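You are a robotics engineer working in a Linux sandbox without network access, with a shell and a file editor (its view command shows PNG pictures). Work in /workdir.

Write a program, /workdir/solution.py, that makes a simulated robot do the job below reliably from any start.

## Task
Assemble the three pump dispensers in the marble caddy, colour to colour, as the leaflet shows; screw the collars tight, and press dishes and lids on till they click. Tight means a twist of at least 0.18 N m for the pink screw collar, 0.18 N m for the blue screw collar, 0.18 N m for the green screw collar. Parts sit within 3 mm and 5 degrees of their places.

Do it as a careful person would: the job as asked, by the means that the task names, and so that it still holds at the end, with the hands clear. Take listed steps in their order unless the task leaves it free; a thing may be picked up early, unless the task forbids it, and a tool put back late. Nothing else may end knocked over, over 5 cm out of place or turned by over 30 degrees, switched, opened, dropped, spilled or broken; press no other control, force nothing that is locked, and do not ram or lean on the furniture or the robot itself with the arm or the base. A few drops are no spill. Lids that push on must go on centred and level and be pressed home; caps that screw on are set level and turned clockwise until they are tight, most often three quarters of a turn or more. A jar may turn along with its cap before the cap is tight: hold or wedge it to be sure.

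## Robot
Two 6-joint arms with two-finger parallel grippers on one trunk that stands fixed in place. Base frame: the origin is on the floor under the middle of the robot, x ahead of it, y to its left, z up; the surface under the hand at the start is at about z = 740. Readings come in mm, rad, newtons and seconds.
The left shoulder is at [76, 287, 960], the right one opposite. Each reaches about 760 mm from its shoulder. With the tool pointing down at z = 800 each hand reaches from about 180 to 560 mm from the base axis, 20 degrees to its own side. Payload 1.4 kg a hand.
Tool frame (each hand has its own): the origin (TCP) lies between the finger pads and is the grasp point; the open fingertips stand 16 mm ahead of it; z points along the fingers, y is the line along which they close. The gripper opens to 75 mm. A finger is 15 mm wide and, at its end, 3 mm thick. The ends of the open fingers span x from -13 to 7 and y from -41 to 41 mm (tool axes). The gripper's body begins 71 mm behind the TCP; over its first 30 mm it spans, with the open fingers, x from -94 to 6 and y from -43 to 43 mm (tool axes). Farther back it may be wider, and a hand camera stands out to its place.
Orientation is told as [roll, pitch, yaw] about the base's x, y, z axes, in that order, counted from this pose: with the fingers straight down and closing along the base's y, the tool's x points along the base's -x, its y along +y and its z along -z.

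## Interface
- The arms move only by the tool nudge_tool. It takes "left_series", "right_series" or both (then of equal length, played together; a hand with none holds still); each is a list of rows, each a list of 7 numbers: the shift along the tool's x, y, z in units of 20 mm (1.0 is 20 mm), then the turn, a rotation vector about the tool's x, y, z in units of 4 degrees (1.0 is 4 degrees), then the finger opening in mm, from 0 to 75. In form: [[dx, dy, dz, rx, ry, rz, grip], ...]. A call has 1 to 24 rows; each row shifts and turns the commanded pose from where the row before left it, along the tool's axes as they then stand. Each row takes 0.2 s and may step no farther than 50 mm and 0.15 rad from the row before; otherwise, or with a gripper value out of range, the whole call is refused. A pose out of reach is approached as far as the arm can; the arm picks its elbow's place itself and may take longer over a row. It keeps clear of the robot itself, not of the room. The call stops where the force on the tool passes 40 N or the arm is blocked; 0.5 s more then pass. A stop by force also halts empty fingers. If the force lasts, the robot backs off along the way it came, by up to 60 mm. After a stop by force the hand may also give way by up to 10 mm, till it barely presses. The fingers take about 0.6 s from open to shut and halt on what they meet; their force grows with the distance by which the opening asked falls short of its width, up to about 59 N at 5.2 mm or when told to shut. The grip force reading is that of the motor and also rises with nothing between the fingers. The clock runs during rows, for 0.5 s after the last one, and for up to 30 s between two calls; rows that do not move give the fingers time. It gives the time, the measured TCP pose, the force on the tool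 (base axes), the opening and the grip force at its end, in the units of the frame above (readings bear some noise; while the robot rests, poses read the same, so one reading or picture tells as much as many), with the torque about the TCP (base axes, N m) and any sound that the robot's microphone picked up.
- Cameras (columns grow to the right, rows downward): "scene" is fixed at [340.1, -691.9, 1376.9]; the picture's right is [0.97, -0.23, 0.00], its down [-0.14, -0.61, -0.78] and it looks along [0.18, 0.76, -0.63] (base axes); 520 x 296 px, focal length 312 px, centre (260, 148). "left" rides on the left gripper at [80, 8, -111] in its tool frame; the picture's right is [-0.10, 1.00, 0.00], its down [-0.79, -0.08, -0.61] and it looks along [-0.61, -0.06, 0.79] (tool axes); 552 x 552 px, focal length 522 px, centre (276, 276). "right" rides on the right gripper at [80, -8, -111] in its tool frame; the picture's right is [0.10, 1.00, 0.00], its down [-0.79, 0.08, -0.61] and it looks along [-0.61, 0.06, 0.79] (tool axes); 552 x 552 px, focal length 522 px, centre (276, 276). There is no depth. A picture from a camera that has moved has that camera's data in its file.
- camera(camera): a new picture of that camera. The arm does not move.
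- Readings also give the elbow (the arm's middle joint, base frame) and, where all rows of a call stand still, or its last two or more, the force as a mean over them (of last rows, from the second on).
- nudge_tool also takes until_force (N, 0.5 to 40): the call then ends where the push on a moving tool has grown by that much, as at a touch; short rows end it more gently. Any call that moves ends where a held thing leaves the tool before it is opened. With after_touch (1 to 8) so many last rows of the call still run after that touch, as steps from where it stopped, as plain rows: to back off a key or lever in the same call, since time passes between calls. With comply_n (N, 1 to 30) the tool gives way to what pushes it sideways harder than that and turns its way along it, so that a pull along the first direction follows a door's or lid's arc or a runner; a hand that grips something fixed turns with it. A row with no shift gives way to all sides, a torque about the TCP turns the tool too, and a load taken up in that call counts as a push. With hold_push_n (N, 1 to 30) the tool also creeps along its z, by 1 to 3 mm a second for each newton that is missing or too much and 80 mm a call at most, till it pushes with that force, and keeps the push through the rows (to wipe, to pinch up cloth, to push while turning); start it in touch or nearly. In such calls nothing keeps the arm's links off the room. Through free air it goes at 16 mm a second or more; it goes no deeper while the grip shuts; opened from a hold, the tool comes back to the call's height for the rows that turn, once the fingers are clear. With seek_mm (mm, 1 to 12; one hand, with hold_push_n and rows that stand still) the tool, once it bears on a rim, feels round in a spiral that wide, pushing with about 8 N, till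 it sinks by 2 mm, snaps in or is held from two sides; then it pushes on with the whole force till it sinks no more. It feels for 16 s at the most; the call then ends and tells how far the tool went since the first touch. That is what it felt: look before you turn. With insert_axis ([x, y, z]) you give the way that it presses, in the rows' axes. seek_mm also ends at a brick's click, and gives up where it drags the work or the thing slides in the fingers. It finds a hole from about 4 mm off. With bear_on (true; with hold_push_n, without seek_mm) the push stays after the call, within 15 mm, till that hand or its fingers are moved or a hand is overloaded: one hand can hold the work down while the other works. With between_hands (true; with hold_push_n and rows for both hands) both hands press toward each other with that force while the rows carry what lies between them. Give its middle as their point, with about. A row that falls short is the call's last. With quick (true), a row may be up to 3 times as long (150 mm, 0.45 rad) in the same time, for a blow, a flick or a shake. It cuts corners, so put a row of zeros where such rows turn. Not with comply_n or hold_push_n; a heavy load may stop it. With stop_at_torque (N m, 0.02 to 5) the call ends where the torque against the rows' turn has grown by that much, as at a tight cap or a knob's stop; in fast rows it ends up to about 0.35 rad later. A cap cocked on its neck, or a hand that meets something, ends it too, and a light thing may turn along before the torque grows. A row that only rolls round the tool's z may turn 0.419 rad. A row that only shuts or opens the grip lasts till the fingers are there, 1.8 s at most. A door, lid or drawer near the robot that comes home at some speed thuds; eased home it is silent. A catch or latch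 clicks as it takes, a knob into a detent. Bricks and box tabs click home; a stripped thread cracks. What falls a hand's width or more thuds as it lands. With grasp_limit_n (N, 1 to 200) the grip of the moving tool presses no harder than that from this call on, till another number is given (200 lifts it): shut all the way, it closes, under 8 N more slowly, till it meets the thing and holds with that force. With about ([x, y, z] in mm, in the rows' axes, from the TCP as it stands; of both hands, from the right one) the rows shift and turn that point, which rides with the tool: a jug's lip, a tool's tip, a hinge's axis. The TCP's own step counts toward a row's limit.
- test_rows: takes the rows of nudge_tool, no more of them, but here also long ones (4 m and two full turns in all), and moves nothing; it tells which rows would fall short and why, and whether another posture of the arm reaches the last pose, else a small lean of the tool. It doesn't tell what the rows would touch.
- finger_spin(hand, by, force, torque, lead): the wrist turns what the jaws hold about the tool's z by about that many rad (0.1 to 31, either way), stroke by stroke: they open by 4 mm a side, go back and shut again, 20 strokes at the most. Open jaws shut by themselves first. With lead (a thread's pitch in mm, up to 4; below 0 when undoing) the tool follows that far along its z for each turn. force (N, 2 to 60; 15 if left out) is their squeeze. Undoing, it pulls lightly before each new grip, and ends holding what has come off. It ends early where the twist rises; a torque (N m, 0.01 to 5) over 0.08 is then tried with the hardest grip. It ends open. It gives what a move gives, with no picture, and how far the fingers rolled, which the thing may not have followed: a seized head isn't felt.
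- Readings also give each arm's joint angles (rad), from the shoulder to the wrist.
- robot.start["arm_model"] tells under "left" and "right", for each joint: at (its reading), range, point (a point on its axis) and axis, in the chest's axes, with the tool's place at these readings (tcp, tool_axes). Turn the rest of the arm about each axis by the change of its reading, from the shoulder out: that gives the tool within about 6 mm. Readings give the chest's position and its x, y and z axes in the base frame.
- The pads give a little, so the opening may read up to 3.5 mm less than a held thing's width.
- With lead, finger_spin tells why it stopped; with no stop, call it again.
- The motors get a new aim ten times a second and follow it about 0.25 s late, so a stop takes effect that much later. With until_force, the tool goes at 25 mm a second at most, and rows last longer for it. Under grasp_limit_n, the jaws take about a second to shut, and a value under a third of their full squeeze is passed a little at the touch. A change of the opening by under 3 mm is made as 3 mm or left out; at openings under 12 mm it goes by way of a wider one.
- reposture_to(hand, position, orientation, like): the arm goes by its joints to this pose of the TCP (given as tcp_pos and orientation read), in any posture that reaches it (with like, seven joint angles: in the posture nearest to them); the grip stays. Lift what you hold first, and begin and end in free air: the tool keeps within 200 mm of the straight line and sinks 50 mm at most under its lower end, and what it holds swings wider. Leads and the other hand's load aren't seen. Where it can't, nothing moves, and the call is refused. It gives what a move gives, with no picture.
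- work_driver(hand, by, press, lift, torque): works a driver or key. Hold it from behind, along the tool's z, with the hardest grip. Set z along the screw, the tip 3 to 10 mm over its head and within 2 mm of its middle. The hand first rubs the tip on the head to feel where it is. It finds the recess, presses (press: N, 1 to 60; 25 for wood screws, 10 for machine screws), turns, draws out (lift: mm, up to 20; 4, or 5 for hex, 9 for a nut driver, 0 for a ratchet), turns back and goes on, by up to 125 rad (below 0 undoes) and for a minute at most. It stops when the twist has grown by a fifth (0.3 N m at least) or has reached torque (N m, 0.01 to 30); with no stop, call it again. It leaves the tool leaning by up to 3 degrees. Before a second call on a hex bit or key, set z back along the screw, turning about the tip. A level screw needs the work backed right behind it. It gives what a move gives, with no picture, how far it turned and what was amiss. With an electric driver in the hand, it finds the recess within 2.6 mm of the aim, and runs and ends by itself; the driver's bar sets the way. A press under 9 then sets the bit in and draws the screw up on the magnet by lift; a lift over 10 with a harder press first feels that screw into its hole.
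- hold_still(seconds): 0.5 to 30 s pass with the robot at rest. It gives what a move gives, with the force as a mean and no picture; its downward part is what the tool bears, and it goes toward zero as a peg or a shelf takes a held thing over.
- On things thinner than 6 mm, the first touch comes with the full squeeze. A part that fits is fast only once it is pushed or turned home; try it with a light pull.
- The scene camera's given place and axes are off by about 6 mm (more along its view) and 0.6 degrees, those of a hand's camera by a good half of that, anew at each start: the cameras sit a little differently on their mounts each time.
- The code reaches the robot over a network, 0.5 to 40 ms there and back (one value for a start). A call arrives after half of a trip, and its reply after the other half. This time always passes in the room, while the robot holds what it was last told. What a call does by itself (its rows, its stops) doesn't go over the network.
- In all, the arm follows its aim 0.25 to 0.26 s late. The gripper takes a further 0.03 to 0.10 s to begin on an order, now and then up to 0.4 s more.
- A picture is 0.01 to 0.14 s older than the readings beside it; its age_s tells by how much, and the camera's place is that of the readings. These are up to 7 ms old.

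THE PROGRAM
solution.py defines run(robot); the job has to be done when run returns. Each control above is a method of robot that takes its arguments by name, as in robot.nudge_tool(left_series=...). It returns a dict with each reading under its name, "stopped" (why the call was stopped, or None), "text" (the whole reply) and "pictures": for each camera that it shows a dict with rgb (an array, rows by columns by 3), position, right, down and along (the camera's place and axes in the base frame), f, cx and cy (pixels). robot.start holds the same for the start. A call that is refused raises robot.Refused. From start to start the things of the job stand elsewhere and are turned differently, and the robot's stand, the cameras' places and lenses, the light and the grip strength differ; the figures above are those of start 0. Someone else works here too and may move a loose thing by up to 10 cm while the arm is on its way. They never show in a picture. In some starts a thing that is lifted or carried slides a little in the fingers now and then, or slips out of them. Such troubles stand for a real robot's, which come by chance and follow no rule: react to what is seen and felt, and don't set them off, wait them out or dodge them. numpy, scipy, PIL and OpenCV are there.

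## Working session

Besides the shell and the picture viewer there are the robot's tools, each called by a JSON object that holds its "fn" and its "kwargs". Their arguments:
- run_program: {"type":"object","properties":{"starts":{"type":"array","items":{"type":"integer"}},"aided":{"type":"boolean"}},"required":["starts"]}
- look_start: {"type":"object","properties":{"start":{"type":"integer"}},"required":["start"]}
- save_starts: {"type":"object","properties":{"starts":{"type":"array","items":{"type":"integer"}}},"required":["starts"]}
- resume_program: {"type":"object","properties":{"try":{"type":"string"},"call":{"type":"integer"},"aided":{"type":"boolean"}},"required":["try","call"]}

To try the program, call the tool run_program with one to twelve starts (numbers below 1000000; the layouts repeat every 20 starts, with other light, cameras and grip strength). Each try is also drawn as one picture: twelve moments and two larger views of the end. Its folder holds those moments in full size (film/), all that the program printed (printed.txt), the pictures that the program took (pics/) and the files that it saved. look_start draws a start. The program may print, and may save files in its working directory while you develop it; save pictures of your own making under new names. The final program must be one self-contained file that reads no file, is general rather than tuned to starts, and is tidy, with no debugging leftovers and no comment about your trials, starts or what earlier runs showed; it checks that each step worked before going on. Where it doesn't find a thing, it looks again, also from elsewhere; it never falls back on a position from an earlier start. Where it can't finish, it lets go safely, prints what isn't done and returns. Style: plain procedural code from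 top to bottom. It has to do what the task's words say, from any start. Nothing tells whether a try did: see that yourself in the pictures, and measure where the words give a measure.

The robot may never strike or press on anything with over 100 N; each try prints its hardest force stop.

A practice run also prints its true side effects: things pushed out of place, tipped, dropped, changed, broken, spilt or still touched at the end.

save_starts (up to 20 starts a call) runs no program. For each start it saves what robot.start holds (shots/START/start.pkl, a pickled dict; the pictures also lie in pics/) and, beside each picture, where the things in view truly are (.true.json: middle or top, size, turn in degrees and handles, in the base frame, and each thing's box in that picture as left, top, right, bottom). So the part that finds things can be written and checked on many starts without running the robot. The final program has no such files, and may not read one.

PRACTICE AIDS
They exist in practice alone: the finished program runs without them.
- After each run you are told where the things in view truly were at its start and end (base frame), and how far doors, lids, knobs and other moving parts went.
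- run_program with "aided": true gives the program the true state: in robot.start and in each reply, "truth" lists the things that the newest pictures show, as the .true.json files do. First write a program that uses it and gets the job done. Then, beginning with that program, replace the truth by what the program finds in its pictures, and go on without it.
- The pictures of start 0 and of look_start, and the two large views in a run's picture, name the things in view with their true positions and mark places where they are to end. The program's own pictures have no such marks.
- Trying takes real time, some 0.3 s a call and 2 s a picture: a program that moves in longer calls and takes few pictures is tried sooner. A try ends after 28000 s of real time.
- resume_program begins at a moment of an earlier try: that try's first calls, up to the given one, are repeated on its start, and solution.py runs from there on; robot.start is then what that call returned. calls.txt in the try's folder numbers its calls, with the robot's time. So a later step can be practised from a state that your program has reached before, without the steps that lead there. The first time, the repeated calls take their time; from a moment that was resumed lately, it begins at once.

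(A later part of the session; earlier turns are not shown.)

View /tmp/a.png

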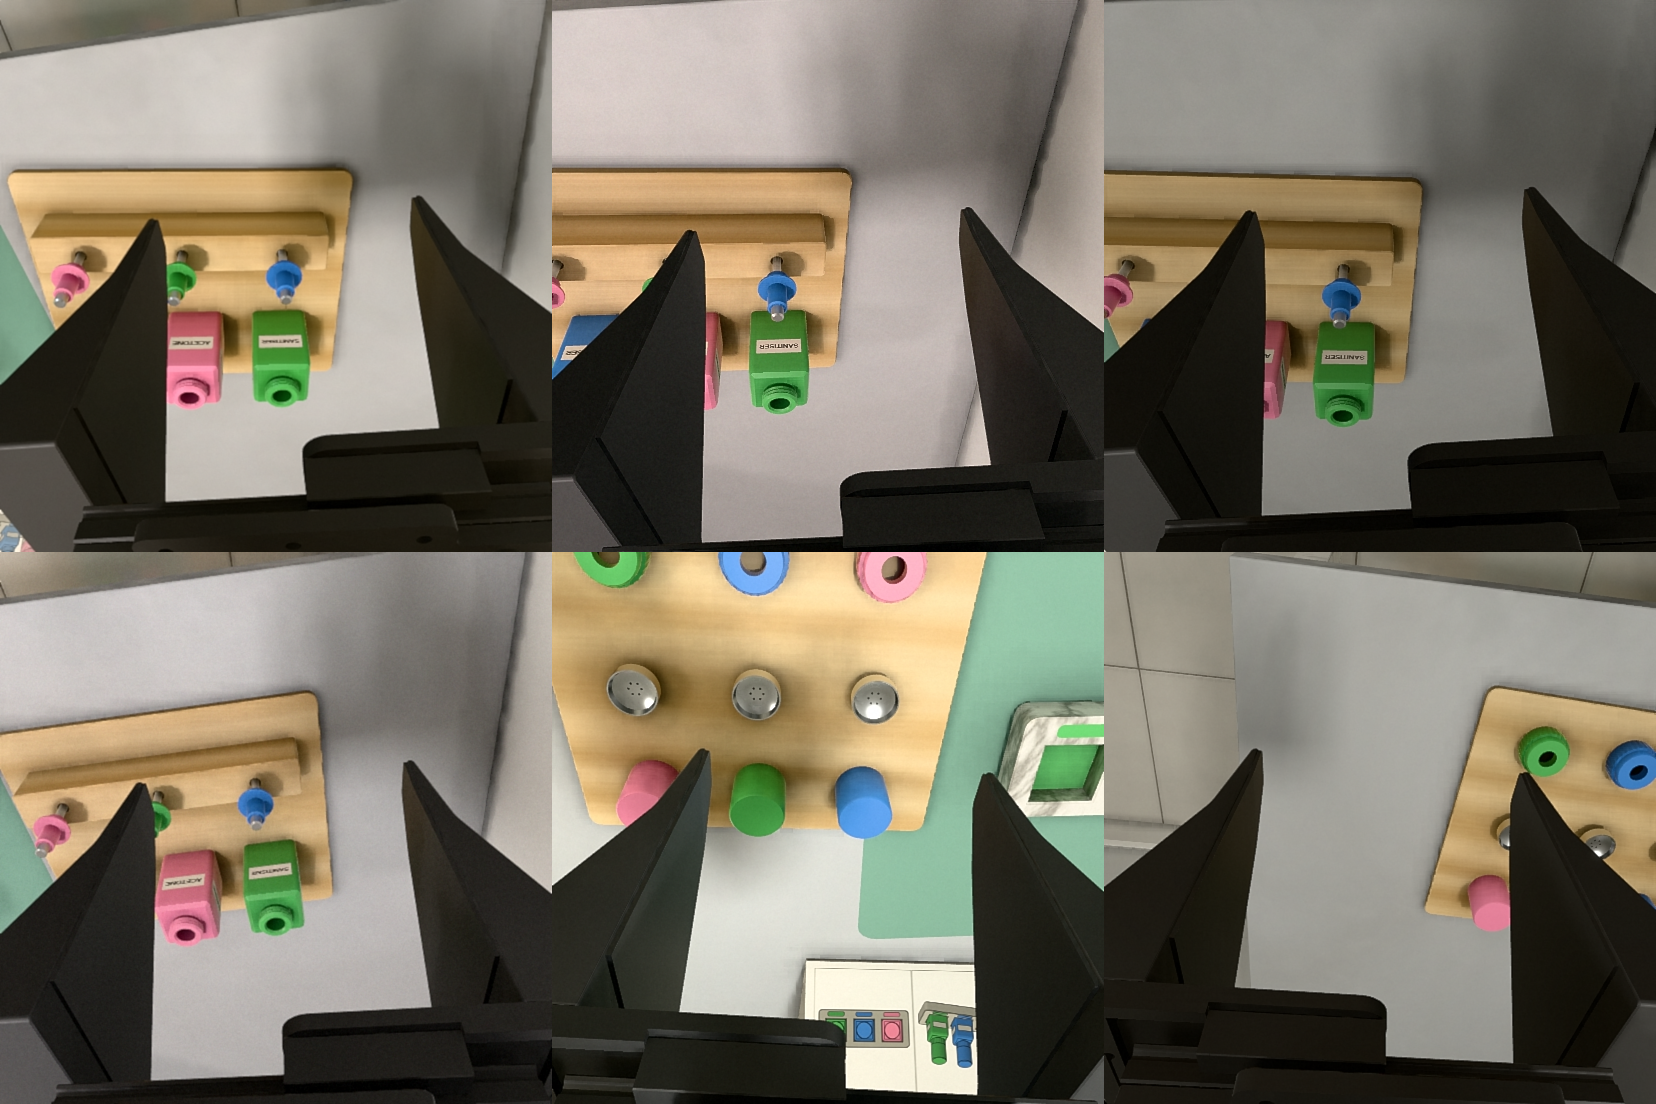

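```bash
mkdir -p /workdir/dev; cd /workdir; cat > dev/lib0.py <<'EOF'
import numpy as np, pickle, time
from scipy.spatial.transform import Rotation as Rot
R0 = np.diag([-1.0, 1.0, -1.0])
def rpy(r,p,y): return Rot.from_euler('xyz',[r,p,y],degrees=True).as_matrix()@R0
def pose(rep,h):
    return np.array(rep[h+'_tcp_pos'],float), Rot.from_euler('xyz',rep[h+'_orientation']).as_matrix()@R0
def rows_to(p0,R0_,p1,R1,grip,step=30.,astep=0.12,n=None):
    rv=Rot.from_matrix(R0_.T@R1).as_rotvec()
    if n is None: n=max(1,int(np.ceil(max(np.linalg.norm(p1-p0)/step,np.linalg.norm(rv)/astep))))
    rows=[];R=R0_
    for i in range(n):
        d=R.T@(p1-p0)/n
        rows.append([*(d/20).tolist(),*(np.degrees(rv/n)/4).tolist(),float(grip)])
        R=R@Rot.from_rotvec(rv/n).as_matrix()
    return rows
LOG=[]
def keep(tag,rep):
    LOG.append((tag,rep)); pickle.dump(LOG,open('log.pkl','wb'))
EOF
cat dev/lib0.py > solution.py; cat >> solution.py <<'EOF'
def run(robot):
    rep=robot.start
    print(rep.keys()); print(rep.get('truth'))
    def go(h,p,R,grip=75):
        nonlocal rep
        p0,Ra=pose(rep,h)
        t=time.time()
        rep=robot.nudge_tool(**{h+'_series':rows_to(p0,Ra,np.array(p,float),R,grip)})
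        p1,Rb=pose(rep,h)
        print('go',h,p,'err',np.round(p1-p,1),np.round(np.degrees(Rot.from_matrix(Rb@R.T).as_rotvec()),2),'wall',round(time.time()-t,2),list(rep['pictures']),rep['stopped'])
        keep('go',rep)
    def cam(h):
        t=time.time()
        r=robot.camera(camera=h); keep('cam',r); print('cam wall',round(time.time()-t,2), list(r['pictures']))
        return r
    go('left',[280,330,1000],rpy(0,0,0))
    print(rep['text']); print(rep.keys())
    go('right',[480,0,1000],rpy(0,-45,0))
    r=cam('right'); print(r['text']); print(r.keys())
    for k in range(3):
        rep=robot.nudge_tool(right_series=[[0,0,0,0,0,0,75]]); print(rep['right_tcp_pos'],rep['right_orientation'],rep['right_wrist_force'])
    go('right',[560,0,950],rpy(0,-55,0))
    cam('right')
    go('right',[560,100,950],rpy(0,-55,0))
    cam('right')
    go('right',[560,100,900],rpy(0,-45,0))
    cam('right')
    go('right',[560,-20,900],rpy(0,-45,0))
    cam('right')
    go('right',[440,40,880],rpy(0,0,0))
    cam('right')
    cam('scene')
    go('left',[380,340,920],rpy(0,0,0))
    cam('left')
    r=robot.test_rows(left_series=[[-10,0,0,0,0,0,75],[-10,0,0,0,0,0,75]]); print(r)
EOF
```

```text
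(no output)
```

{"fn": "run_program", "kwargs": {"starts": [0], "aided": true}}

```text
start 0: the program ran to its end; ended at 15 s after 20 calls; force stops 0; side effects: none; picture: runs/003_start0/film.png
truly, at the start (base frame, mm): marble dispenser caddy middle [483.0, 40.0, 753.0], turned -90.0 degrees; pink square bottle middle [493.0, 342.0, 789.0], turned -108.0 degrees; pink pump core middle [365.0, 306.0, 795.0], turned -108.0 degrees; blue square bottle middle [469.0, 271.0, 789.0], turned -108.0 degrees; green square bottle middle [517.0, 414.0, 789.0], turned -108.0 degrees; pink screw collar middle [367.0, -167.0, 758.0], turned -93.0 degrees; steel pump dish middle [445.0, -171.0, 757.0], turned -93.0 degrees; pink dust lid middle [514.0, -325.0, 767.0], turned -93.0 degrees; blue screw collar middle [363.0, -242.0, 758.0], turned -93.0 degrees; steel pump dish middle [440.0, -246.0, 757.0], turned -93.0 degrees; blue dust lid middle [522.0, -175.0, 767.0], turned -93.0 degrees; green screw collar middle [358.0, -317.0, 758.0], turned -93.0 degrees; steel pump dish middle [436.0, -321.0, 757.0], turned -93.0 degrees; green dust lid middle [518.0, -250.0, 767.0], turned -93.0 degrees; right pump dispenser parts board middle [440.0, -246.0, 744.0], turned -93.0 degrees; left pump dispenser parts board middle [445.0, 358.0, 762.0], turned -108.0 degrees
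truly, at the end (base frame, mm): marble dispenser caddy middle [483.0, 40.0, 753.0], turned -90.0 degrees; pink square bottle middle [493.0, 342.0, 789.0], turned -108.0 degrees; pink pump core middle [365.0, 306.0, 795.0], turned -108.0 degrees; blue square bottle middle [469.0, 271.0, 789.0], turned -108.0 degrees; blue pump core middle [412.0, 448.0, 795.0], turned -108.0 degrees; green square bottle middle [517.0, 414.0, 789.0], turned -108.0 degrees; green pump core middle [388.0, 377.0, 795.0], turned -108.0 degrees; pink screw collar middle [367.0, -167.0, 758.0], turned -93.0 degrees; steel pump dish middle [445.0, -171.0, 757.0], turned -93.0 degrees; pink dust lid middle [514.0, -325.0, 767.0], turned -93.0 degrees; blue screw collar middle [363.0, -242.0, 758.0], turned -93.0 degrees; steel pump dish middle [440.0, -246.0, 757.0], turned -93.0 degrees; blue dust lid middle [522.0, -175.0, 767.0], turned -93.0 degrees; green screw collar middle [358.0, -317.0, 758.0], turned -93.0 degrees; steel pump dish middle [436.0, -321.0, 757.0], turned -93.0 degrees; green dust lid middle [518.0, -250.0, 767.0], turned -93.0 degrees
t 4 at its end (1 is at the shoulder); short by 81.0 mm and 0.0 rad; no clear posture reaches the last pose from here)', 'truth': [{'name': 'marble dispenser caddy', 'centre': [483.0, 40.0, 753.0], 'size': [220.0, 84.0, 26.0], 'yaw': -90.0, 'tilt': 0, 'foot_top_z': [740.0, 766.0]}, {'name': 'pink square bottle', 'centre': [493.0, 342.0, 789.0], 'size': [48.0, 48.0, 82.0], 'yaw': -108.0, 'tilt': 0, 'foot_top_z': [748.0, 830.0]}, {'name': 'pink pump core', 'centre': [365.0, 306.0, 795.0], 'size': [26.0, 26.0, 90.0], 'yaw': -108.0, 'tilt': 0, 'foot_top_z': [750.0, 840.0]}, {'name': 'blue square bottle', 'centre': [469.0, 271.0, 789.0], 'size':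 [48.0, 48.0, 82.0], 'yaw': -108.0, 'tilt': 0, 'foot_top_z': [748.0, 830.0]}, {'name': 'blue pump core', 'centre': [412.0, 448.0, 795.0], 'size': [26.0, 26.0, 90.0], 'yaw': -108.0, 'tilt': 0, 'foot_top_z': [750.0, 840.0]}, {'name': 'green square bottle', 'centre': [517.0, 414.0, 789.0], 'size': [48.0, 48.0, 82.0], 'yaw': -108.0, 'tilt': 0, 'foot_top_z': [748.0, 830.0]}, {'name': 'green pump core', 'centre': [388.0, 377.0, 795.0], 'size': [26.0, 26.0, 90.0], 'yaw': -108.0, 'tilt': 0, 'foot_top_z': [750.0, 840.0]}, {'name': 'pink screw collar', 'centre': [367.0, -167.0, 758.0], 'size': [38.0, 38.0, 20.0], 'yaw': -93.0, 'tilt': 0, 'foot_top_z': [748.0, 768.0]}, {'name': 'steel pump dish', 'centre': [445.0, -171.0, 757.0], 'size': [29.0, 29.0, 18.0], 'yaw': -93.0, 'tilt': 0, 'foot_top_z': [748.0, 766.0]}, {'name': 'pink dust lid', 'centre': [514.0, -325.0, 767.0], 'size': [38.0, 38.0, 38.0], 'yaw': -93.0, 'tilt': 0, 'foot_top_z': [748.0, 786.0]}, {'name': 'blue screw collar', 'centre': [363.0, -242.0, 758.0], 'size': [38.0, 38.0, 20.0], 'yaw': -93.0, 'tilt': 0, 'foot_top_z': [748.0, 768.0]}, {'name': 'steel pump dish', 'centre': [440.0, -246.0, 757.0], 'size': [29.0, 29.0, 18.0], 'yaw': -93.0, 'tilt': 0, 'foot_top_z': [748.0, 766.0]}, {'name': 'blue dust lid', 'centre': [522.0, -175.0, 767.0], 'size': [38.0, 38.0, 38.0], 'yaw': -93.0, 'tilt': 0, 'foot_top_z': [748.0, 786.0]}, {'name': 'green screw collar', 'centre': [358.0, -317.0, 758.0], 'size': [38.0, 38.0, 20.0], 'yaw': -93.0, 'tilt': 0, 'foot_top_z': [748.0, 768.0]}, {'name': 'steel pump dish', 'centre': [436.0, -321.0, 757.0], 'size': [29.0, 29.0, 18.0], 'yaw': -93.0, 'tilt': 0, 'foot_top_z': [748.0, 766.0]}, {'name': 'green dust lid', 'centre': [518.0, -250.0, 767.0], 'size': [38.0, 38.0, 38.0], 'yaw': -93.0, 'tilt':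 0, 'foot_top_z': [748.0, 786.0]}], 'pictures': {}}
```

```bash
cd /workdir/runs/003_start0; ls -R . | head -60; cut -c1-700 printed.txt; cat calls.txt | cut -c1-200
```

```text
.:
calls.txt
film
film.png
log.pkl
pics
printed.txt
solution.py

./film:
00_0s.png
01_0s.png
02_6s.png
03_6s.png
04_6s.png
05_12s.png
06_12s.png
07_13s.png
08_13s.png
09_13s.png
10_15s.png
11_15s.png

./pics:
000_left.json
000_left.png
000_right.json
000_right.png
000_scene.json
000_scene.png
003_right.json
003_right.png
009_right.json
009_right.png
011_right.json
011_right.png
013_right.json
013_right.png
016_right.json
016_right.png
018_right.json
018_right.png
019_scene.json
019_scene.png
021_left.json
021_left.png
dict_keys(['stopped', 'text', 'clock', 'left_tcp_pos', 'left_orientation', 'left_wrist_force', 'left_ft_torque', 'left_opening', 'left_grip_force', 'left_joint angles', 'left_elbow', 'right_tcp_pos', 'right_orientation', 'right_wrist_force', 'right_ft_torque', 'right_opening', 'right_grip_force', 'right_joint angles', 'right_elbow', 'chest position', 'chest axes', 'truth', 'pictures', 'arm_model'])
[{'name': 'marble dispenser caddy', 'centre': [483.0, 40.0, 753.0], 'size': [220.0, 84.0, 26.0], 'yaw': -90.0, 'tilt': 0, 'foot_top_z': [740.0, 766.0]}, {'name': 'pink square bottle', 'centre': [493.0, 342.0, 789.0], 'size': [48.0, 48.0, 82.0], 'yaw': -108.0, 'tilt': 0, 'foot_top_z': [748.0, 830.0]}, {'name': 'pink pump core', 'centre': [365.0, 306.0, 795.0], 'size': [26.0, 26.0, 90.0], 'yaw': -108.0, 'tilt': 0, 'foot_top_z': [750.0, 840.0]}, {'name': 'blue square bottle', 'centre': [469.0, 271.0, 789.0], 'size': [48.0, 48.0, 82.0], 'yaw': -108.0, 'tilt': 0, 'foot_top_z': [748.0, 830.0]}, {'name': 'green square bottle', 'centre': [517.0, 414.0, 789.0], 'size': [48.0, 48.0, 82.0], 'yaw':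 -108
go left [280, 330, 1000] err [-2.6  1.  -0.3] [ 0.17  0.46 -0.  ] wall 0.7 [] None
clock: 2.1
left_tcp_pos: [277.4, 331.0, 999.7]
left_orientation: [0.003, 0.008, 0.0]
left_wrist_force: [-0.3, -1.6, -1.1]
left_ft_torque: [0.02, 0.06, 0.02]
left_opening: 75.0
left_grip_force: 0.0
left_joint angles: [-0.113, -0.026, 0.0, 1.775, 1.4, 1.576, -0.115]
left_elbow: [73.2, 300.9, 1224.0]
right_tcp_pos: [315.9, -105.7, 963.7]
right_orientation: [0.007, 0.0, 0.003]
right_wrist_force: [-0.2, -0.6, 0.7]
right_ft_torque: [-0.01, 0.0, 0.03]
right_opening: 75.0
right_grip_force: 0.1
right_joint angles: [0.572, 0.326, 0.0, 1.51, 1.302, 1.566, 0.569]
right_elbow: [148.0, -243.1, 1210.1]
left joints allow a turn about the tool's z of: [2.094, -2.269]
chest position: [0.2, 0.1, 959.9]
chest axes: [[1.0, 0.0, 0.0], [0.0, 1.0, 0.0], [0.0, 0.0, 1.0]]
dict_keys(['stopped', 'text', 'clock', 'left_tcp_pos', 'left_orientation', 'left_wrist_force', 'left_ft_torque', 'left_opening', 'left_grip_force', 'left_joint angles', 'left_elbow', 'right_tcp_pos', 'right_orientation', 'right_wrist_force', 'right_ft_torque', 'right_opening', 'right_grip_force', 'right_joint angles', 'right_elbow', "left joints allow a turn about the tool's z of", 'chest position', 'chest axes', 'truth', 'pictures'])
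go right [480, 0, 1000] err [-2.7 -2.  -1.5] [ 0.08  0.6  -0.09] wall 0.53 [] None
cam wall 0.43 ['right']
taken
dict_keys(['stopped', 'text', 'taken', 'truth', 'pictures'])
[477.3, -2.1, 998.8] [0.002, -0.775, -0.005] [-1.1, -0.6, 0.4]
[477.3, -2.0, 998.8] [0.002, -0.775, -0.005] [-0.9, -0.9, -0.4]
[477.3, -2.0, 998.8] [0.002, -0.775, -0.005] [-1.0, -1.0, 0.0]
go right [560, 0, 950] err [0.7 4.7 4.3] [ 0.07 -0.69  0.61] wall 0.37 [] None
cam wall 0.32 ['right']
go right [560, 100, 950] err [ 4.1 -3.2  2.4] [ 0.29 -0.29 -0.09] wall 0.33 [] None
cam wall 0.29 ['right']
go right [560, 100, 900] err [ 3.2 -2.7 46.2] [-0.08 -9.72 -0.2 ] wall 0.24 [] None
cam wall 0.29 ['right']
go right [560, -20, 900] err [-3.1 -0.9 -4.7] [-0.45  0.42 -0.56] wall 0.38 [] None
cam wall 0.34 ['right']
go right [440, 40, 880] err [ 43.7 -24.9   9.9] [  0.44 -16.67   0.34] wall 0.37 [] None
cam wall 0.29 ['right']
cam wall 0.19 ['scene']
go left [380, 340, 920] err [1.1 0.3 1.8] [ 0.   -0.29  0.29] wall 0.39 [] None
cam wall 0.32 ['left']
{'stopped': None, 'text': 'left hand would fall short: row 1, 2 (row 1: joint 4 at its end (1 is at the shoulder); short by 81.0 mm and 0.0 rad; no clear posture reaches the last pose from here)', 'left hand would fall short': 'row 1, 2 (row 1: joint 4 at its end (1 is at the shoulder); short by 81.0 mm and 0.0 rad; no clear posture reaches the last pose from here)', 'truth': [{'name': 'marble dispenser caddy', 'centre': [483.0, 40.0, 753.0], 'size': [220.0, 84.0, 26.0], 'yaw': -90.0, 'tilt': 0, 'foot_top_z': [740.0, 766.0]}, {'name': 'pink square bottle', 'centre': [493.0, 342.0, 789.0], 'size': [48.0, 48.0, 82.0], 'yaw': -108.0, 'tilt': 0, 'foot_top_z': [748.0, 830.0]}, {'name': 'pink pump
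1 2.1 s nudge_tool
2 4.1 s nudge_tool
3 4.1 s camera
4 4.8 s nudge_tool
5 5.6 s nudge_tool
6 6.3 s nudge_tool
7 7.8 s nudge_tool
8 7.8 s camera
9 9.2 s nudge_tool
10 9.2 s camera
11 9.9 s nudge_tool
12 9.9 s camera
13 11.6 s nudge_tool
14 11.6 s camera
15 13.2 s nudge_tool
16 13.3 s camera
17 13.3 s camera
18 14.8 s nudge_tool
19 14.8 s camera
20 14.9 s test_rows
```

View /workdir/runs/003_start0/film.png

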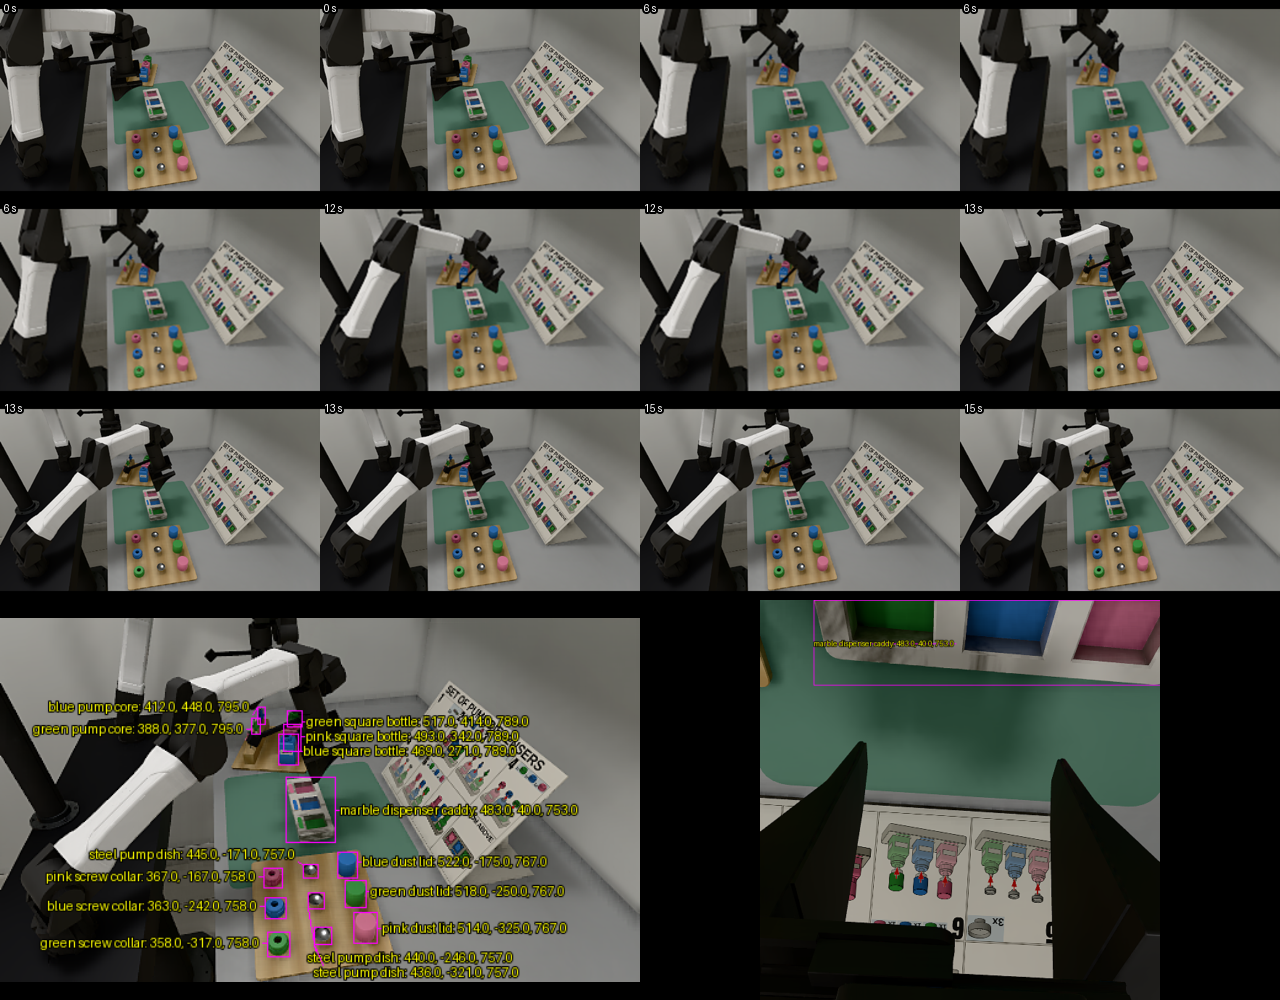

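```bash
cd /workdir/runs/003_start0; python3 -c "
import pickle
from PIL import Image
L=pickle.load(open('log.pkl','rb'))
for t,r in L:
    if t=='go':
        print([l for l in r['text'].split('\n') if not l.startswith(('left_','chest','right_w','right_f','right_e','right_g','right_op'))])
ims=[Image.open(f'pics/{n}_right.png').rotate(180).resize((828,828),Image.LANCZOS) for n in ['003','009','011','016']]
W=Image.new('RGB',(828*2,828*2))
for j,im in enumerate(ims): W.paste(im,(828*(j%2),828*(j//2)))
W.save('/tmp/a.png')
"
```

```text
['clock: 2.1', 'right_tcp_pos: [315.9, -105.7, 963.7]', 'right_orientation: [0.007, 0.0, 0.003]', 'right_joint angles: [0.572, 0.326, 0.0, 1.51, 1.302, 1.566, 0.569]', "left joints allow a turn about the tool's z of: [2.094, -2.269]"]
['clock: 4.1', 'right_tcp_pos: [477.3, -2.0, 998.5]', 'right_orientation: [0.002, -0.775, -0.003]', 'right_joint angles: [0.731, 0.522, 0.0, 1.215, 0.778, 2.058, 0.572]', "right joints allow a turn about the tool's z of: [1.396, -2.618]"]
['clock: 7.8', 'right_tcp_pos: [560.7, 4.7, 954.3]', 'right_orientation: [0.002, -0.972, 0.009]', 'right_joint angles: [0.663, 0.681, 0.0, 1.26, 0.339, 2.096, 0.407]', "right joints allow a turn about the tool's z of: [1.571, -2.443]"]
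['clock: 9.2', 'right_tcp_pos: [564.1, 96.8, 952.4]', 'right_orientation: [0.009, -0.965, -0.009]', 'right_joint angles: [0.791, 1.182, 0.0, 0.328, 0.838, 2.196, 0.527]', "right joints allow a turn about the tool's z of: [1.396, 0.0]"]
['clock: 9.9', 'right_tcp_pos: [563.2, 97.3, 946.2]', 'right_orientation: [-0.002, -0.955, -0.002]', 'right_joint angles: [0.792, 1.201, 0.0, 0.305, 0.855, 2.192, 0.531]', 'right hand out of reach, approached as far as the arm can: row 1 (row 1: the arm is stretched; short by 23.0 mm and 0.087 rad)', "right joints allow a turn about the tool's z of: [1.396, 0.0]"]
['clock: 11.6', 'right_tcp_pos: [556.9, -20.9, 895.3]', 'right_orientation: [-0.011, -0.778, -0.002]', 'right_joint angles: [0.599, 0.771, 0.0, 1.227, 0.466, 1.988, 0.456]', "right joints allow a turn about the tool's z of: [1.571, -2.443]"]
['clock: 13.2', 'right_tcp_pos: [483.7, 15.1, 889.9]', 'right_orientation: [0.007, -0.291, 0.005]', 'right_joint angles: [0.644, 1.178, 0.0, 0.34, 1.382, 1.738, 0.618]', "right hand out of reach, approached as far as the arm can: row 5 (row 5: the arm can't take that pose from this posture; short by 9.0 mm and 0.052 rad)", "right joints allow a turn about the tool's z of: [0.0, 0.0]"]
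['clock: 14.8', 'right_tcp_pos: [484.1, 15.1, 890.9]', 'right_orientation: [0.007, -0.291, 0.005]', 'right_joint angles: [0.644, 1.189, 0.0, 0.316, 1.398, 1.738, 0.618]', "left joints allow a turn about the tool's z of: [1.92, -2.269]"]
```

View /tmp/a.png

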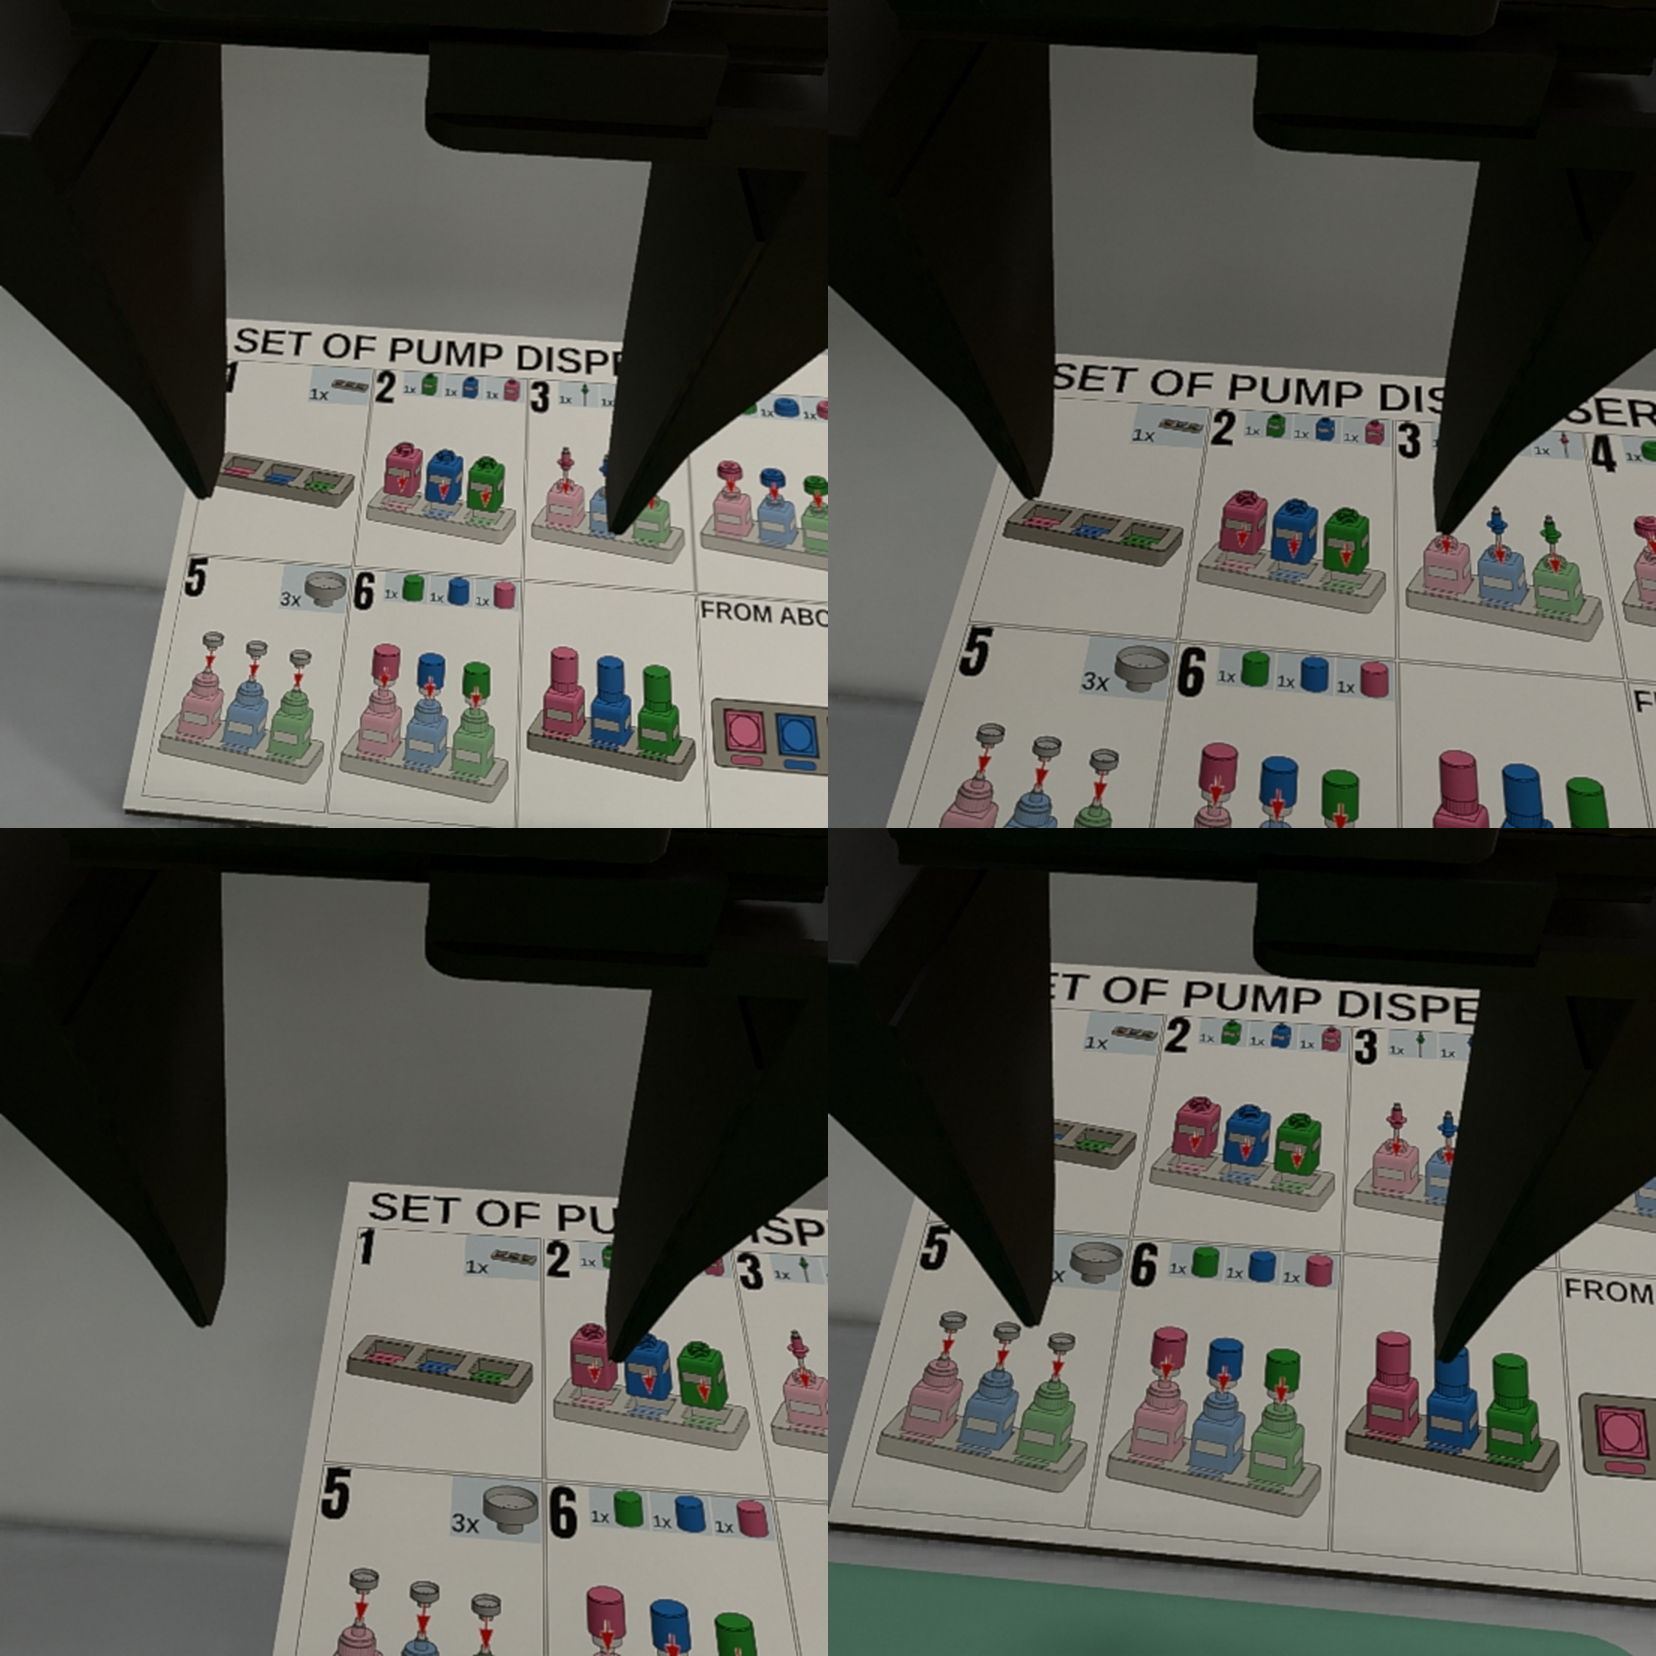

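```bash
cd /workdir
cat > dev/kin.py <<'EOF'
import numpy as np, pickle
from scipy.spatial.transform import Rotation as Rot
R0 = np.diag([-1.0, 1.0, -1.0])
def rpy(r,p,y): return Rot.from_euler('xyz',[r,p,y],degrees=True).as_matrix()@R0
def rot(v): return Rot.from_rotvec(v).as_matrix()
J=[0,1,3,4,5,6]
class Arm:
    def __init__(s,start,h):
        m=start['arm_model'][h]; c=np.array(start['chest position'])
        s.at=np.array(m['at'])[J]; s.rng=np.array(m['range'])[J]; s.pt=np.array(m['point'])[J]+c
        s.ax=np.array(m['axis'])[J]; s.ax/=np.linalg.norm(s.ax,axis=1)[:,None]
        s.tcp=np.array(m['tcp'])+c; u,_,v=np.linalg.svd(np.array(m['tool_axes']).T); s.R=u@v
    def fk(s,q,jac=False):
        R=np.eye(3);t=np.zeros(3);A=[];P=[]
        for i in range(6):
            A.append(R@s.ax[i]);P.append(R@s.pt[i]+t)
            Ri=rot(s.ax[i]*(q[i]-s.at[i]))
            t=t+R@(s.pt[i]-Ri@s.pt[i]);R=R@Ri
        p=R@s.tcp+t
        if jac:
            A=np.array(A);P=np.array(P)
            return p,R@s.R,np.vstack([np.cross(A,p-P).T,A.T]),P
        return p,R@s.R
    def ik(s,p,R,q=None):
        q=s.at.copy() if q is None else q.copy()
        for it in range(60):
            pp,RR,Jm,_=s.fk(q,True)
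            e=np.r_[p-pp,200*Rot.from_matrix(R@RR.T).as_rotvec()]
            if np.linalg.norm(e)<0.01: return q,True
            Jm[3:]*=200
            d=np.linalg.solve(Jm.T@Jm+25*np.eye(6),Jm.T@e)
            d*=min(1,0.3/np.abs(d).max())
            q=np.clip(q+d,s.rng[:,0],s.rng[:,1])
        return q,False
EOF
cat > /tmp/t.py <<'EOF'
import sys; sys.path.insert(0,'/workdir/dev')
from kin import *
s=pickle.load(open('/workdir/shots/0/start.pkl','rb'))
A={h:Arm(s,h) for h in ['left','right']}
for t,r in pickle.load(open('/workdir/runs/003_start0/log.pkl','rb')):
    if t=='go':
        for h in A:
            p,R=A[h].fk(np.array(r[h+'_joint angles'])[J])
            print(h,np.round(p-r[h+'_tcp_pos'],1),np.round(Rot.from_matrix(R@R0).as_euler('xyz')-r[h+'_orientation'],3),end=' | ')
        print()
for h in A:
  for nm,y in [('green',-30),('blue',40),('pink',110)]:
    for z in [850]:
      for tilt in [0,15,25,35,45]:
        ok=[]
        for yaw in range(-170,171,10):
            q,g=A[h].ik(np.array([483,y,z]),rpy(0,-tilt,yaw))
            if g and q[2]>0.45: ok.append(yaw)
        print(h,nm,z,tilt,(ok[0],ok[-1],len(ok)) if ok else None)
EOF
python3 /tmp/t.py
```

```text
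left [ 0.1 -0.3 -0.3] [ 0.001 -0.    -0.002] | right [ 0.5 -0.1 -0.4] [-0.001 -0.001  0.   ] | 
left [-0.  -0.3 -0.3] [-0.001  0.001  0.   ] | right [ 0.1 -0.2 -0.8] [-0.004  0.002  0.002] | 
left [-0.1 -0.3 -0.4] [-0.001  0.001  0.   ] | right [ 0.3 -0.3 -0.3] [-0.001 -0.     0.001] | 
left [-0.  -0.3 -0.3] [-0.001  0.001  0.   ] | right [ 0.2  0.1 -0.3] [-0.002 -0.001  0.   ] | 
left [ 0.4 -0.1  0.2] [-0.001 -0.001  0.   ] | right [-0.1  0.2  0.3] [0.002 0.    0.001] | 
left [ 0.3 -0.   0.2] [-0.001 -0.001  0.   ] | right [ 0.2 -0.   0. ] [ 0.001 -0.     0.   ] | 
left [ 0.3 -0.2  0.2] [ 0.001 -0.001  0.   ] | right [0.7 0.2 0.1] [ 0.    -0.002 -0.   ] | 
left [ 0.2 -0.1 -0.4] [0.001 0.    0.   ] | right [-0.2 -0.1 -0.5] [-0.002  0.001  0.   ] | 
left green 850 0 (-160, -160, 1)
left green 850 15 None
left green 850 25 (-100, 30, 14)
left green 850 35 (-110, 30, 15)
left green 850 45 (-110, 30, 15)
left blue 850 0 (-150, 90, 12)
left blue 850 15 (-140, 80, 23)
left blue 850 25 (-130, 60, 20)
left blue 850 35 (-120, 60, 19)
left blue 850 45 (-120, 50, 18)
left pink 850 0 (-140, 90, 24)
left pink 850 15 (-140, 90, 24)
left pink 850 25 (-130, 80, 22)
left pink 850 35 (-120, 70, 20)
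left pink 850 45 (-120, 70, 20)
right green 850 0 (-80, 150, 10)
right green 850 15 (-80, 140, 23)
right green 850 25 (-60, 130, 20)
right green 850 35 (-50, 120, 18)
right green 850 45 (-50, 120, 18)
right blue 850 0 None
right blue 850 15 None
right blue 850 25 (-20, 100, 13)
right blue 850 35 (-30, 110, 15)
right blue 850 45 (-30, 110, 15)
right pink 850 0 None
right pink 850 15 None
right pink 850 25 None
right pink 850 35 (0, 90, 10)
right pink 850 45 (-10, 100, 12)
```

```bash
cd /workdir
cat > dev/lib0.py <<'EOF'
import numpy as np, pickle, time
from scipy.spatial.transform import Rotation as Rot
R0 = np.diag([-1.0, 1.0, -1.0])
def rpy(r,p,y): return Rot.from_euler('xyz',[r,p,y],degrees=True).as_matrix()@R0
def pose(rep,h):
    return np.array(rep[h+'_tcp_pos'],float), Rot.from_euler('xyz',rep[h+'_orientation']).as_matrix()@R0
def rows_to(p0,R0_,p1,R1,grip,step=30.,astep=0.12,n=None):
    rv=Rot.from_matrix(R0_.T@R1).as_rotvec()
    if n is None: n=max(1,int(np.ceil(max(np.linalg.norm(p1-p0)/step,np.linalg.norm(rv)/astep))))
    rows=[];R=R0_
    for i in range(n):
        d=R.T@(p1-p0)/n
        rows.append([*(d/20).tolist(),*(np.degrees(rv/n)/4).tolist(),float(grip)])
        R=R@Rot.from_rotvec(rv/n).as_matrix()
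    return rows
LOG=[]
class G: pass
def setup(robot):
    G.robot=robot; G.rep=robot.start; G.grip={'left':75,'right':75}; LOG.append(('start',robot.start,None))
def save(): pickle.dump(LOG,open('log.pkl','wb'))
def extra(rep): return [l for l in rep['text'].split('\n') if not l.startswith(('left_','right_','chest','clock')) and 'joints allow' not in l]
def go(h,p,R,grip=None,quiet=False,**kw):
    if grip is not None: G.grip[h]=grip
    p=np.array(p,float)
    p0,Ra=pose(G.rep,h)
    G.rep=G.robot.nudge_tool(**{h+'_series':rows_to(p0,Ra,p,R,G.grip[h])},**kw)
    p1,Rb=pose(G.rep,h)
    if not quiet or extra(G.rep): print('go',h,np.round(p),'err',np.round(p1-p,1),np.round(np.degrees(Rot.from_matrix(Rb@R.T).as_rotvec()),2),G.rep[h+'_wrist_force'],extra(G.rep))
def step(h,d,w=(0,0,0),n=1,**kw):
    p0,Ra=pose(G.rep,h)
    G.rep=G.robot.nudge_tool(**{h+'_series':rows_to(p0,Ra,p0+np.array(d,float),Rot.from_rotvec(np.radians(w)).as_matrix()@Ra,G.grip[h],n=n)},**kw)
def cam(h,tag=''):
    r=G.robot.camera(camera=h); LOG.append((tag,G.rep,dict(r['pictures'][h],hand=h,truth=r.get('truth')))); return r['pictures'][h]
EOF
cat dev/lib0.py > solution.py; cat >> solution.py <<'EOF'
def run(robot):
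    setup(robot)
    go('left',[300,330,980],rpy(0,0,0))
    h='right'
    go(h,[400,-20,900],rpy(0,-15,15))
    p00,R00=pose(G.rep,h)
    for ax in range(3):
        c=0
        for sgn,n in [(1,8),(-1,16),(1,8)]:
            for k in range(n):
                d=np.zeros(3); d[ax]=sgn; c+=sgn
                step(h,d)
                p,R=pose(G.rep,h)
                print(ax,c,np.round(p-p00,1),np.round(np.degrees(Rot.from_matrix(R@R00.T).as_rotvec()),2),G.rep[h+'_wrist_force'])
                if k%2==1: cam(h,f'step{ax}_{c}')
    # each hand looks at the other
    go('right',[380,-130,960],rpy(0,-30,80))
    go('left',[400,110,940],rpy(0,0,0))
    cam('right','see_left')
    go('left',[400,110,990],rpy(0,-30,0))
    cam('right','see_left')
    go('left',[400,110,940],rpy(0,0,-70))
    cam('right','see_left')
    cam('scene','scene')
    save()
EOF
```

```text
(no output)
```

{"fn": "run_program", "kwargs": {"starts": [3]}}

```text
start 3: the program ran to its end; ended at 82 s after 154 calls; force stops 0; side effects: none; picture: runs/004_start3/film.png
truly, at the start (base frame, mm): marble dispenser caddy middle [483.0, 40.0, 753.0], turned -90.0 degrees; pink square bottle middle [510.0, 365.0, 789.0], turned -95.0 degrees; pink pump core middle [395.0, 299.0, 795.0], turned -95.0 degrees; blue square bottle middle [504.0, 290.0, 789.0], turned -95.0 degrees; blue pump core middle [407.0, 449.0, 795.0], turned -95.0 degrees; green square bottle middle [516.0, 440.0, 789.0], turned -95.0 degrees; green pump core middle [401.0, 374.0, 795.0], turned -95.0 degrees; pink screw collar middle [363.0, -180.0, 758.0], turned -87.0 degrees; steel pump dish middle [441.0, -176.0, 757.0], turned -87.0 degrees; pink dust lid middle [527.0, -321.0, 767.0],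 turned -87.0 degrees; blue screw collar middle [367.0, -255.0, 758.0], turned -87.0 degrees; steel pump dish middle [445.0, -250.0, 757.0], turned -87.0 degrees; blue dust lid middle [519.0, -171.0, 767.0], turned -87.0 degrees; green screw collar middle [371.0, -330.0, 758.0], turned -87.0 degrees; steel pump dish middle [449.0, -325.0, 757.0], turned -87.0 degrees; green dust lid middle [523.0, -246.0, 767.0], turned -87.0 degrees
truly, at the end (base frame, mm): marble dispenser caddy middle [483.0, 40.0, 753.0], turned -90.0 degrees; pink square bottle middle [510.0, 365.0, 789.0], turned -95.0 degrees; pink pump core middle [395.0, 299.0, 795.0], turned -95.0 degrees; blue square bottle middle [504.0, 290.0, 789.0], turned -95.0 degrees; blue pump core middle [407.0, 449.0, 795.0], turned -95.0 degrees; green square bottle middle [516.0, 440.0, 789.0], turned -95.0 degrees; green pump core middle [401.0, 374.0, 795.0], turned -95.0 degrees; pink screw collar middle [363.0, -180.0, 758.0], turned -87.0 degrees; steel pump dish middle [441.0, -176.0, 757.0], turned -87.0 degrees; pink dust lid middle [527.0, -321.0, 767.0], turned -87.0 degrees; blue screw collar middle [367.0, -255.0, 758.0], turned -87.0 degrees; steel pump dish middle [445.0, -250.0, 757.0], turned -87.0 degrees; blue dust lid middle [519.0, -171.0, 767.0], turned -87.0 degrees; green screw collar middle [371.0, -330.0, 758.0], turned -87.0 degrees; steel pump dish middle [449.0, -325.0, 757.0], turned -87.0 degrees; green dust lid middle [523.0, -246.0, 767.0], turned -87.0 degrees
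6  0.41] [-0.6, -1.3, -0.3]
1 -4 [ 1.8 -2.6  0.7] [-0.07 -0.37  0.47] [-0.2, -1.1, 0.2]
1 -3 [ 1.4 -1.7  0.5] [-0.07 -0.37  0.47] [-1.1, -1.2, -0.2]
1 -2 [ 2.4 -0.1  2.2] [ 0.07 -0.69  0.37] [-1.0, -1.3, 0.3]
1 -1 [ 2.5 -0.1  2.2] [ 0.07 -0.69  0.37] [-1.0, 0.0, -0.5]
1 0 [2.5 1.8 2.2] [ 0.17 -0.67  0.4 ] [-1.4, -1.2, 0.7]
2 1 [2.6 1.7 2.3] [ 0.17 -0.67  0.4 ] [-0.5, -0.9, 0.4]
2 2 [2.8 1.8 3.4] [ 0.17 -0.67  0.4 ] [-0.8, 0.3, 0.0]
2 3 [2.7 2.  4.6] [ 0.17 -0.67  0.4 ] [-0.9, -0.1, -0.1]
2 4 [3.4 1.7 6.4] [ 0.19 -0.72  0.4 ] [1.3, 0.9, 0.3]
2 5 [2.1 2.4 6. ] [ 0.04 -0.58  0.43] [0.7, 0.3, 0.3]
2 6 [2.2 1.8 6.5] [ 0.01 -0.47  0.43] [-0.4, -0.5, 0.7]
2 7 [2.3 1.1 7.4] [-0.02 -0.36  0.31] [1.6, 0.4, -1.0]
2 8 [2.  2.3 8.6] [ 0.01 -0.47  0.37] [-0.3, -1.2, 0.4]
2 7 [2.  2.3 8.6] [ 0.01 -0.47  0.37] [-1.4, -0.4, 0.2]
2 6 [2.1 2.5 8.7] [ 0.01 -0.47  0.37] [-0.7, -1.0, 0.6]
2 5 [2.4 2.4 8.8] [ 0.14 -0.55  0.4 ] [-0.1, 0.5, 0.9]
2 4 [2.5 2.5 8.2] [ 0.14 -0.55  0.4 ] [0.6, -0.5, 0.2]
2 3 [2.4 3.  6.7] [ 0.14 -0.55  0.4 ] [-2.4, -2.4, -0.5]
2 2 [2.2 2.7 5.6] [ 0.14 -0.55  0.4 ] [0.2, -1.0, 0.6]
2 1 [2.  2.6 4.2] [ 0.14 -0.55  0.4 ] [-0.3, 0.4, 0.1]
2 0 [2.3 2.3 3.4] [ 0.01 -0.47  0.37] [-0.1, 0.5, 0.3]
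2 -1 [2.3 3.2 2.6] [ 0.16 -0.61  0.4 ] [-0.1, -1.3, 0.6]
2 -2 [2.2 2.9 2. ] [ 0.16 -0.61  0.4 ] [0.1, 0.3, -0.4]
2 -3 [2.  2.7 0.6] [ 0.13 -0.5   0.4 ] [1.2, 0.0, -0.4]
2 -4 [ 1.5  2.4 -0.6] [ 0.13 -0.5   0.4 ] [-0.8, 0.2, -0.3]
2 -5 [ 2.1  3.  -1.3] [ 0.16 -0.61  0.4 ] [0.5, -0.3, 0.4]
2 -6 [ 1.5  2.4 -3. ] [ 0.13 -0.5   0.4 ] [0.3, 0.6, 0.1]
2 -7 [ 1.7  2.6 -3.4] [ 0.16 -0.61  0.4 ] [0.9, 1.0, 1.0]
2 -8 [ 1.5  2.6 -4.5] [ 0.16 -0.61  0.4 ] [0.3, 0.5, 0.3]
2 -7 [ 1.7  2.4 -4.5] [ 0.16 -0.61  0.4 ] [-0.2, 0.0, -0.3]
2 -6 [ 1.8  2.3 -4.4] [ 0.13 -0.5   0.4 ] [-2.1, -0.4, -0.8]
2 -5 [ 1.2  2.4 -4.3] [ 0.13 -0.5   0.4 ] [-0.2, 0.6, -0.4]
2 -4 [ 1.2  1.9 -3.8] [ 0.01 -0.47  0.37] [-0.4, -0.2, -1.1]
2 -3 [ 0.7  2.1 -3.2] [-0.02 -0.36  0.37] [-1.3, -1.2, -1.1]
2 -2 [ 0.9  1.8 -3.1] [ 0.01 -0.47  0.37] [-1.4, 0.2, 0.1]
2 -1 [ 0.9  2.3 -1.1] [-0.02 -0.36  0.37] [0.2, 0.6, -0.4]
2 0 [1.4 2.4 0.3] [ 0.01 -0.47  0.37] [-0.9, -0.5, 0.9]
go right [ 380. -130.  960.] err [ 0.9  2.2 -1.5] [-0.5   0.34 -0.04] [-1.0, -0.2, 0.1] []
go left [400. 110. 940.] err [-2.4 -0.6  0.2] [-0.4   0.29  0.  ] [-3.5, 1.5, -1.4] []
go left [400. 110. 990.] err [ 2.2  0.3 -1.7] [ 0.2   0.38 -0.  ] [2.1, -0.4, -0.1] []
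go left [400. 110. 940.] err [1.2 2.1 2.4] [ 0.24 -0.64  0.67] [-1.7, 1.6, -1.6] []
```

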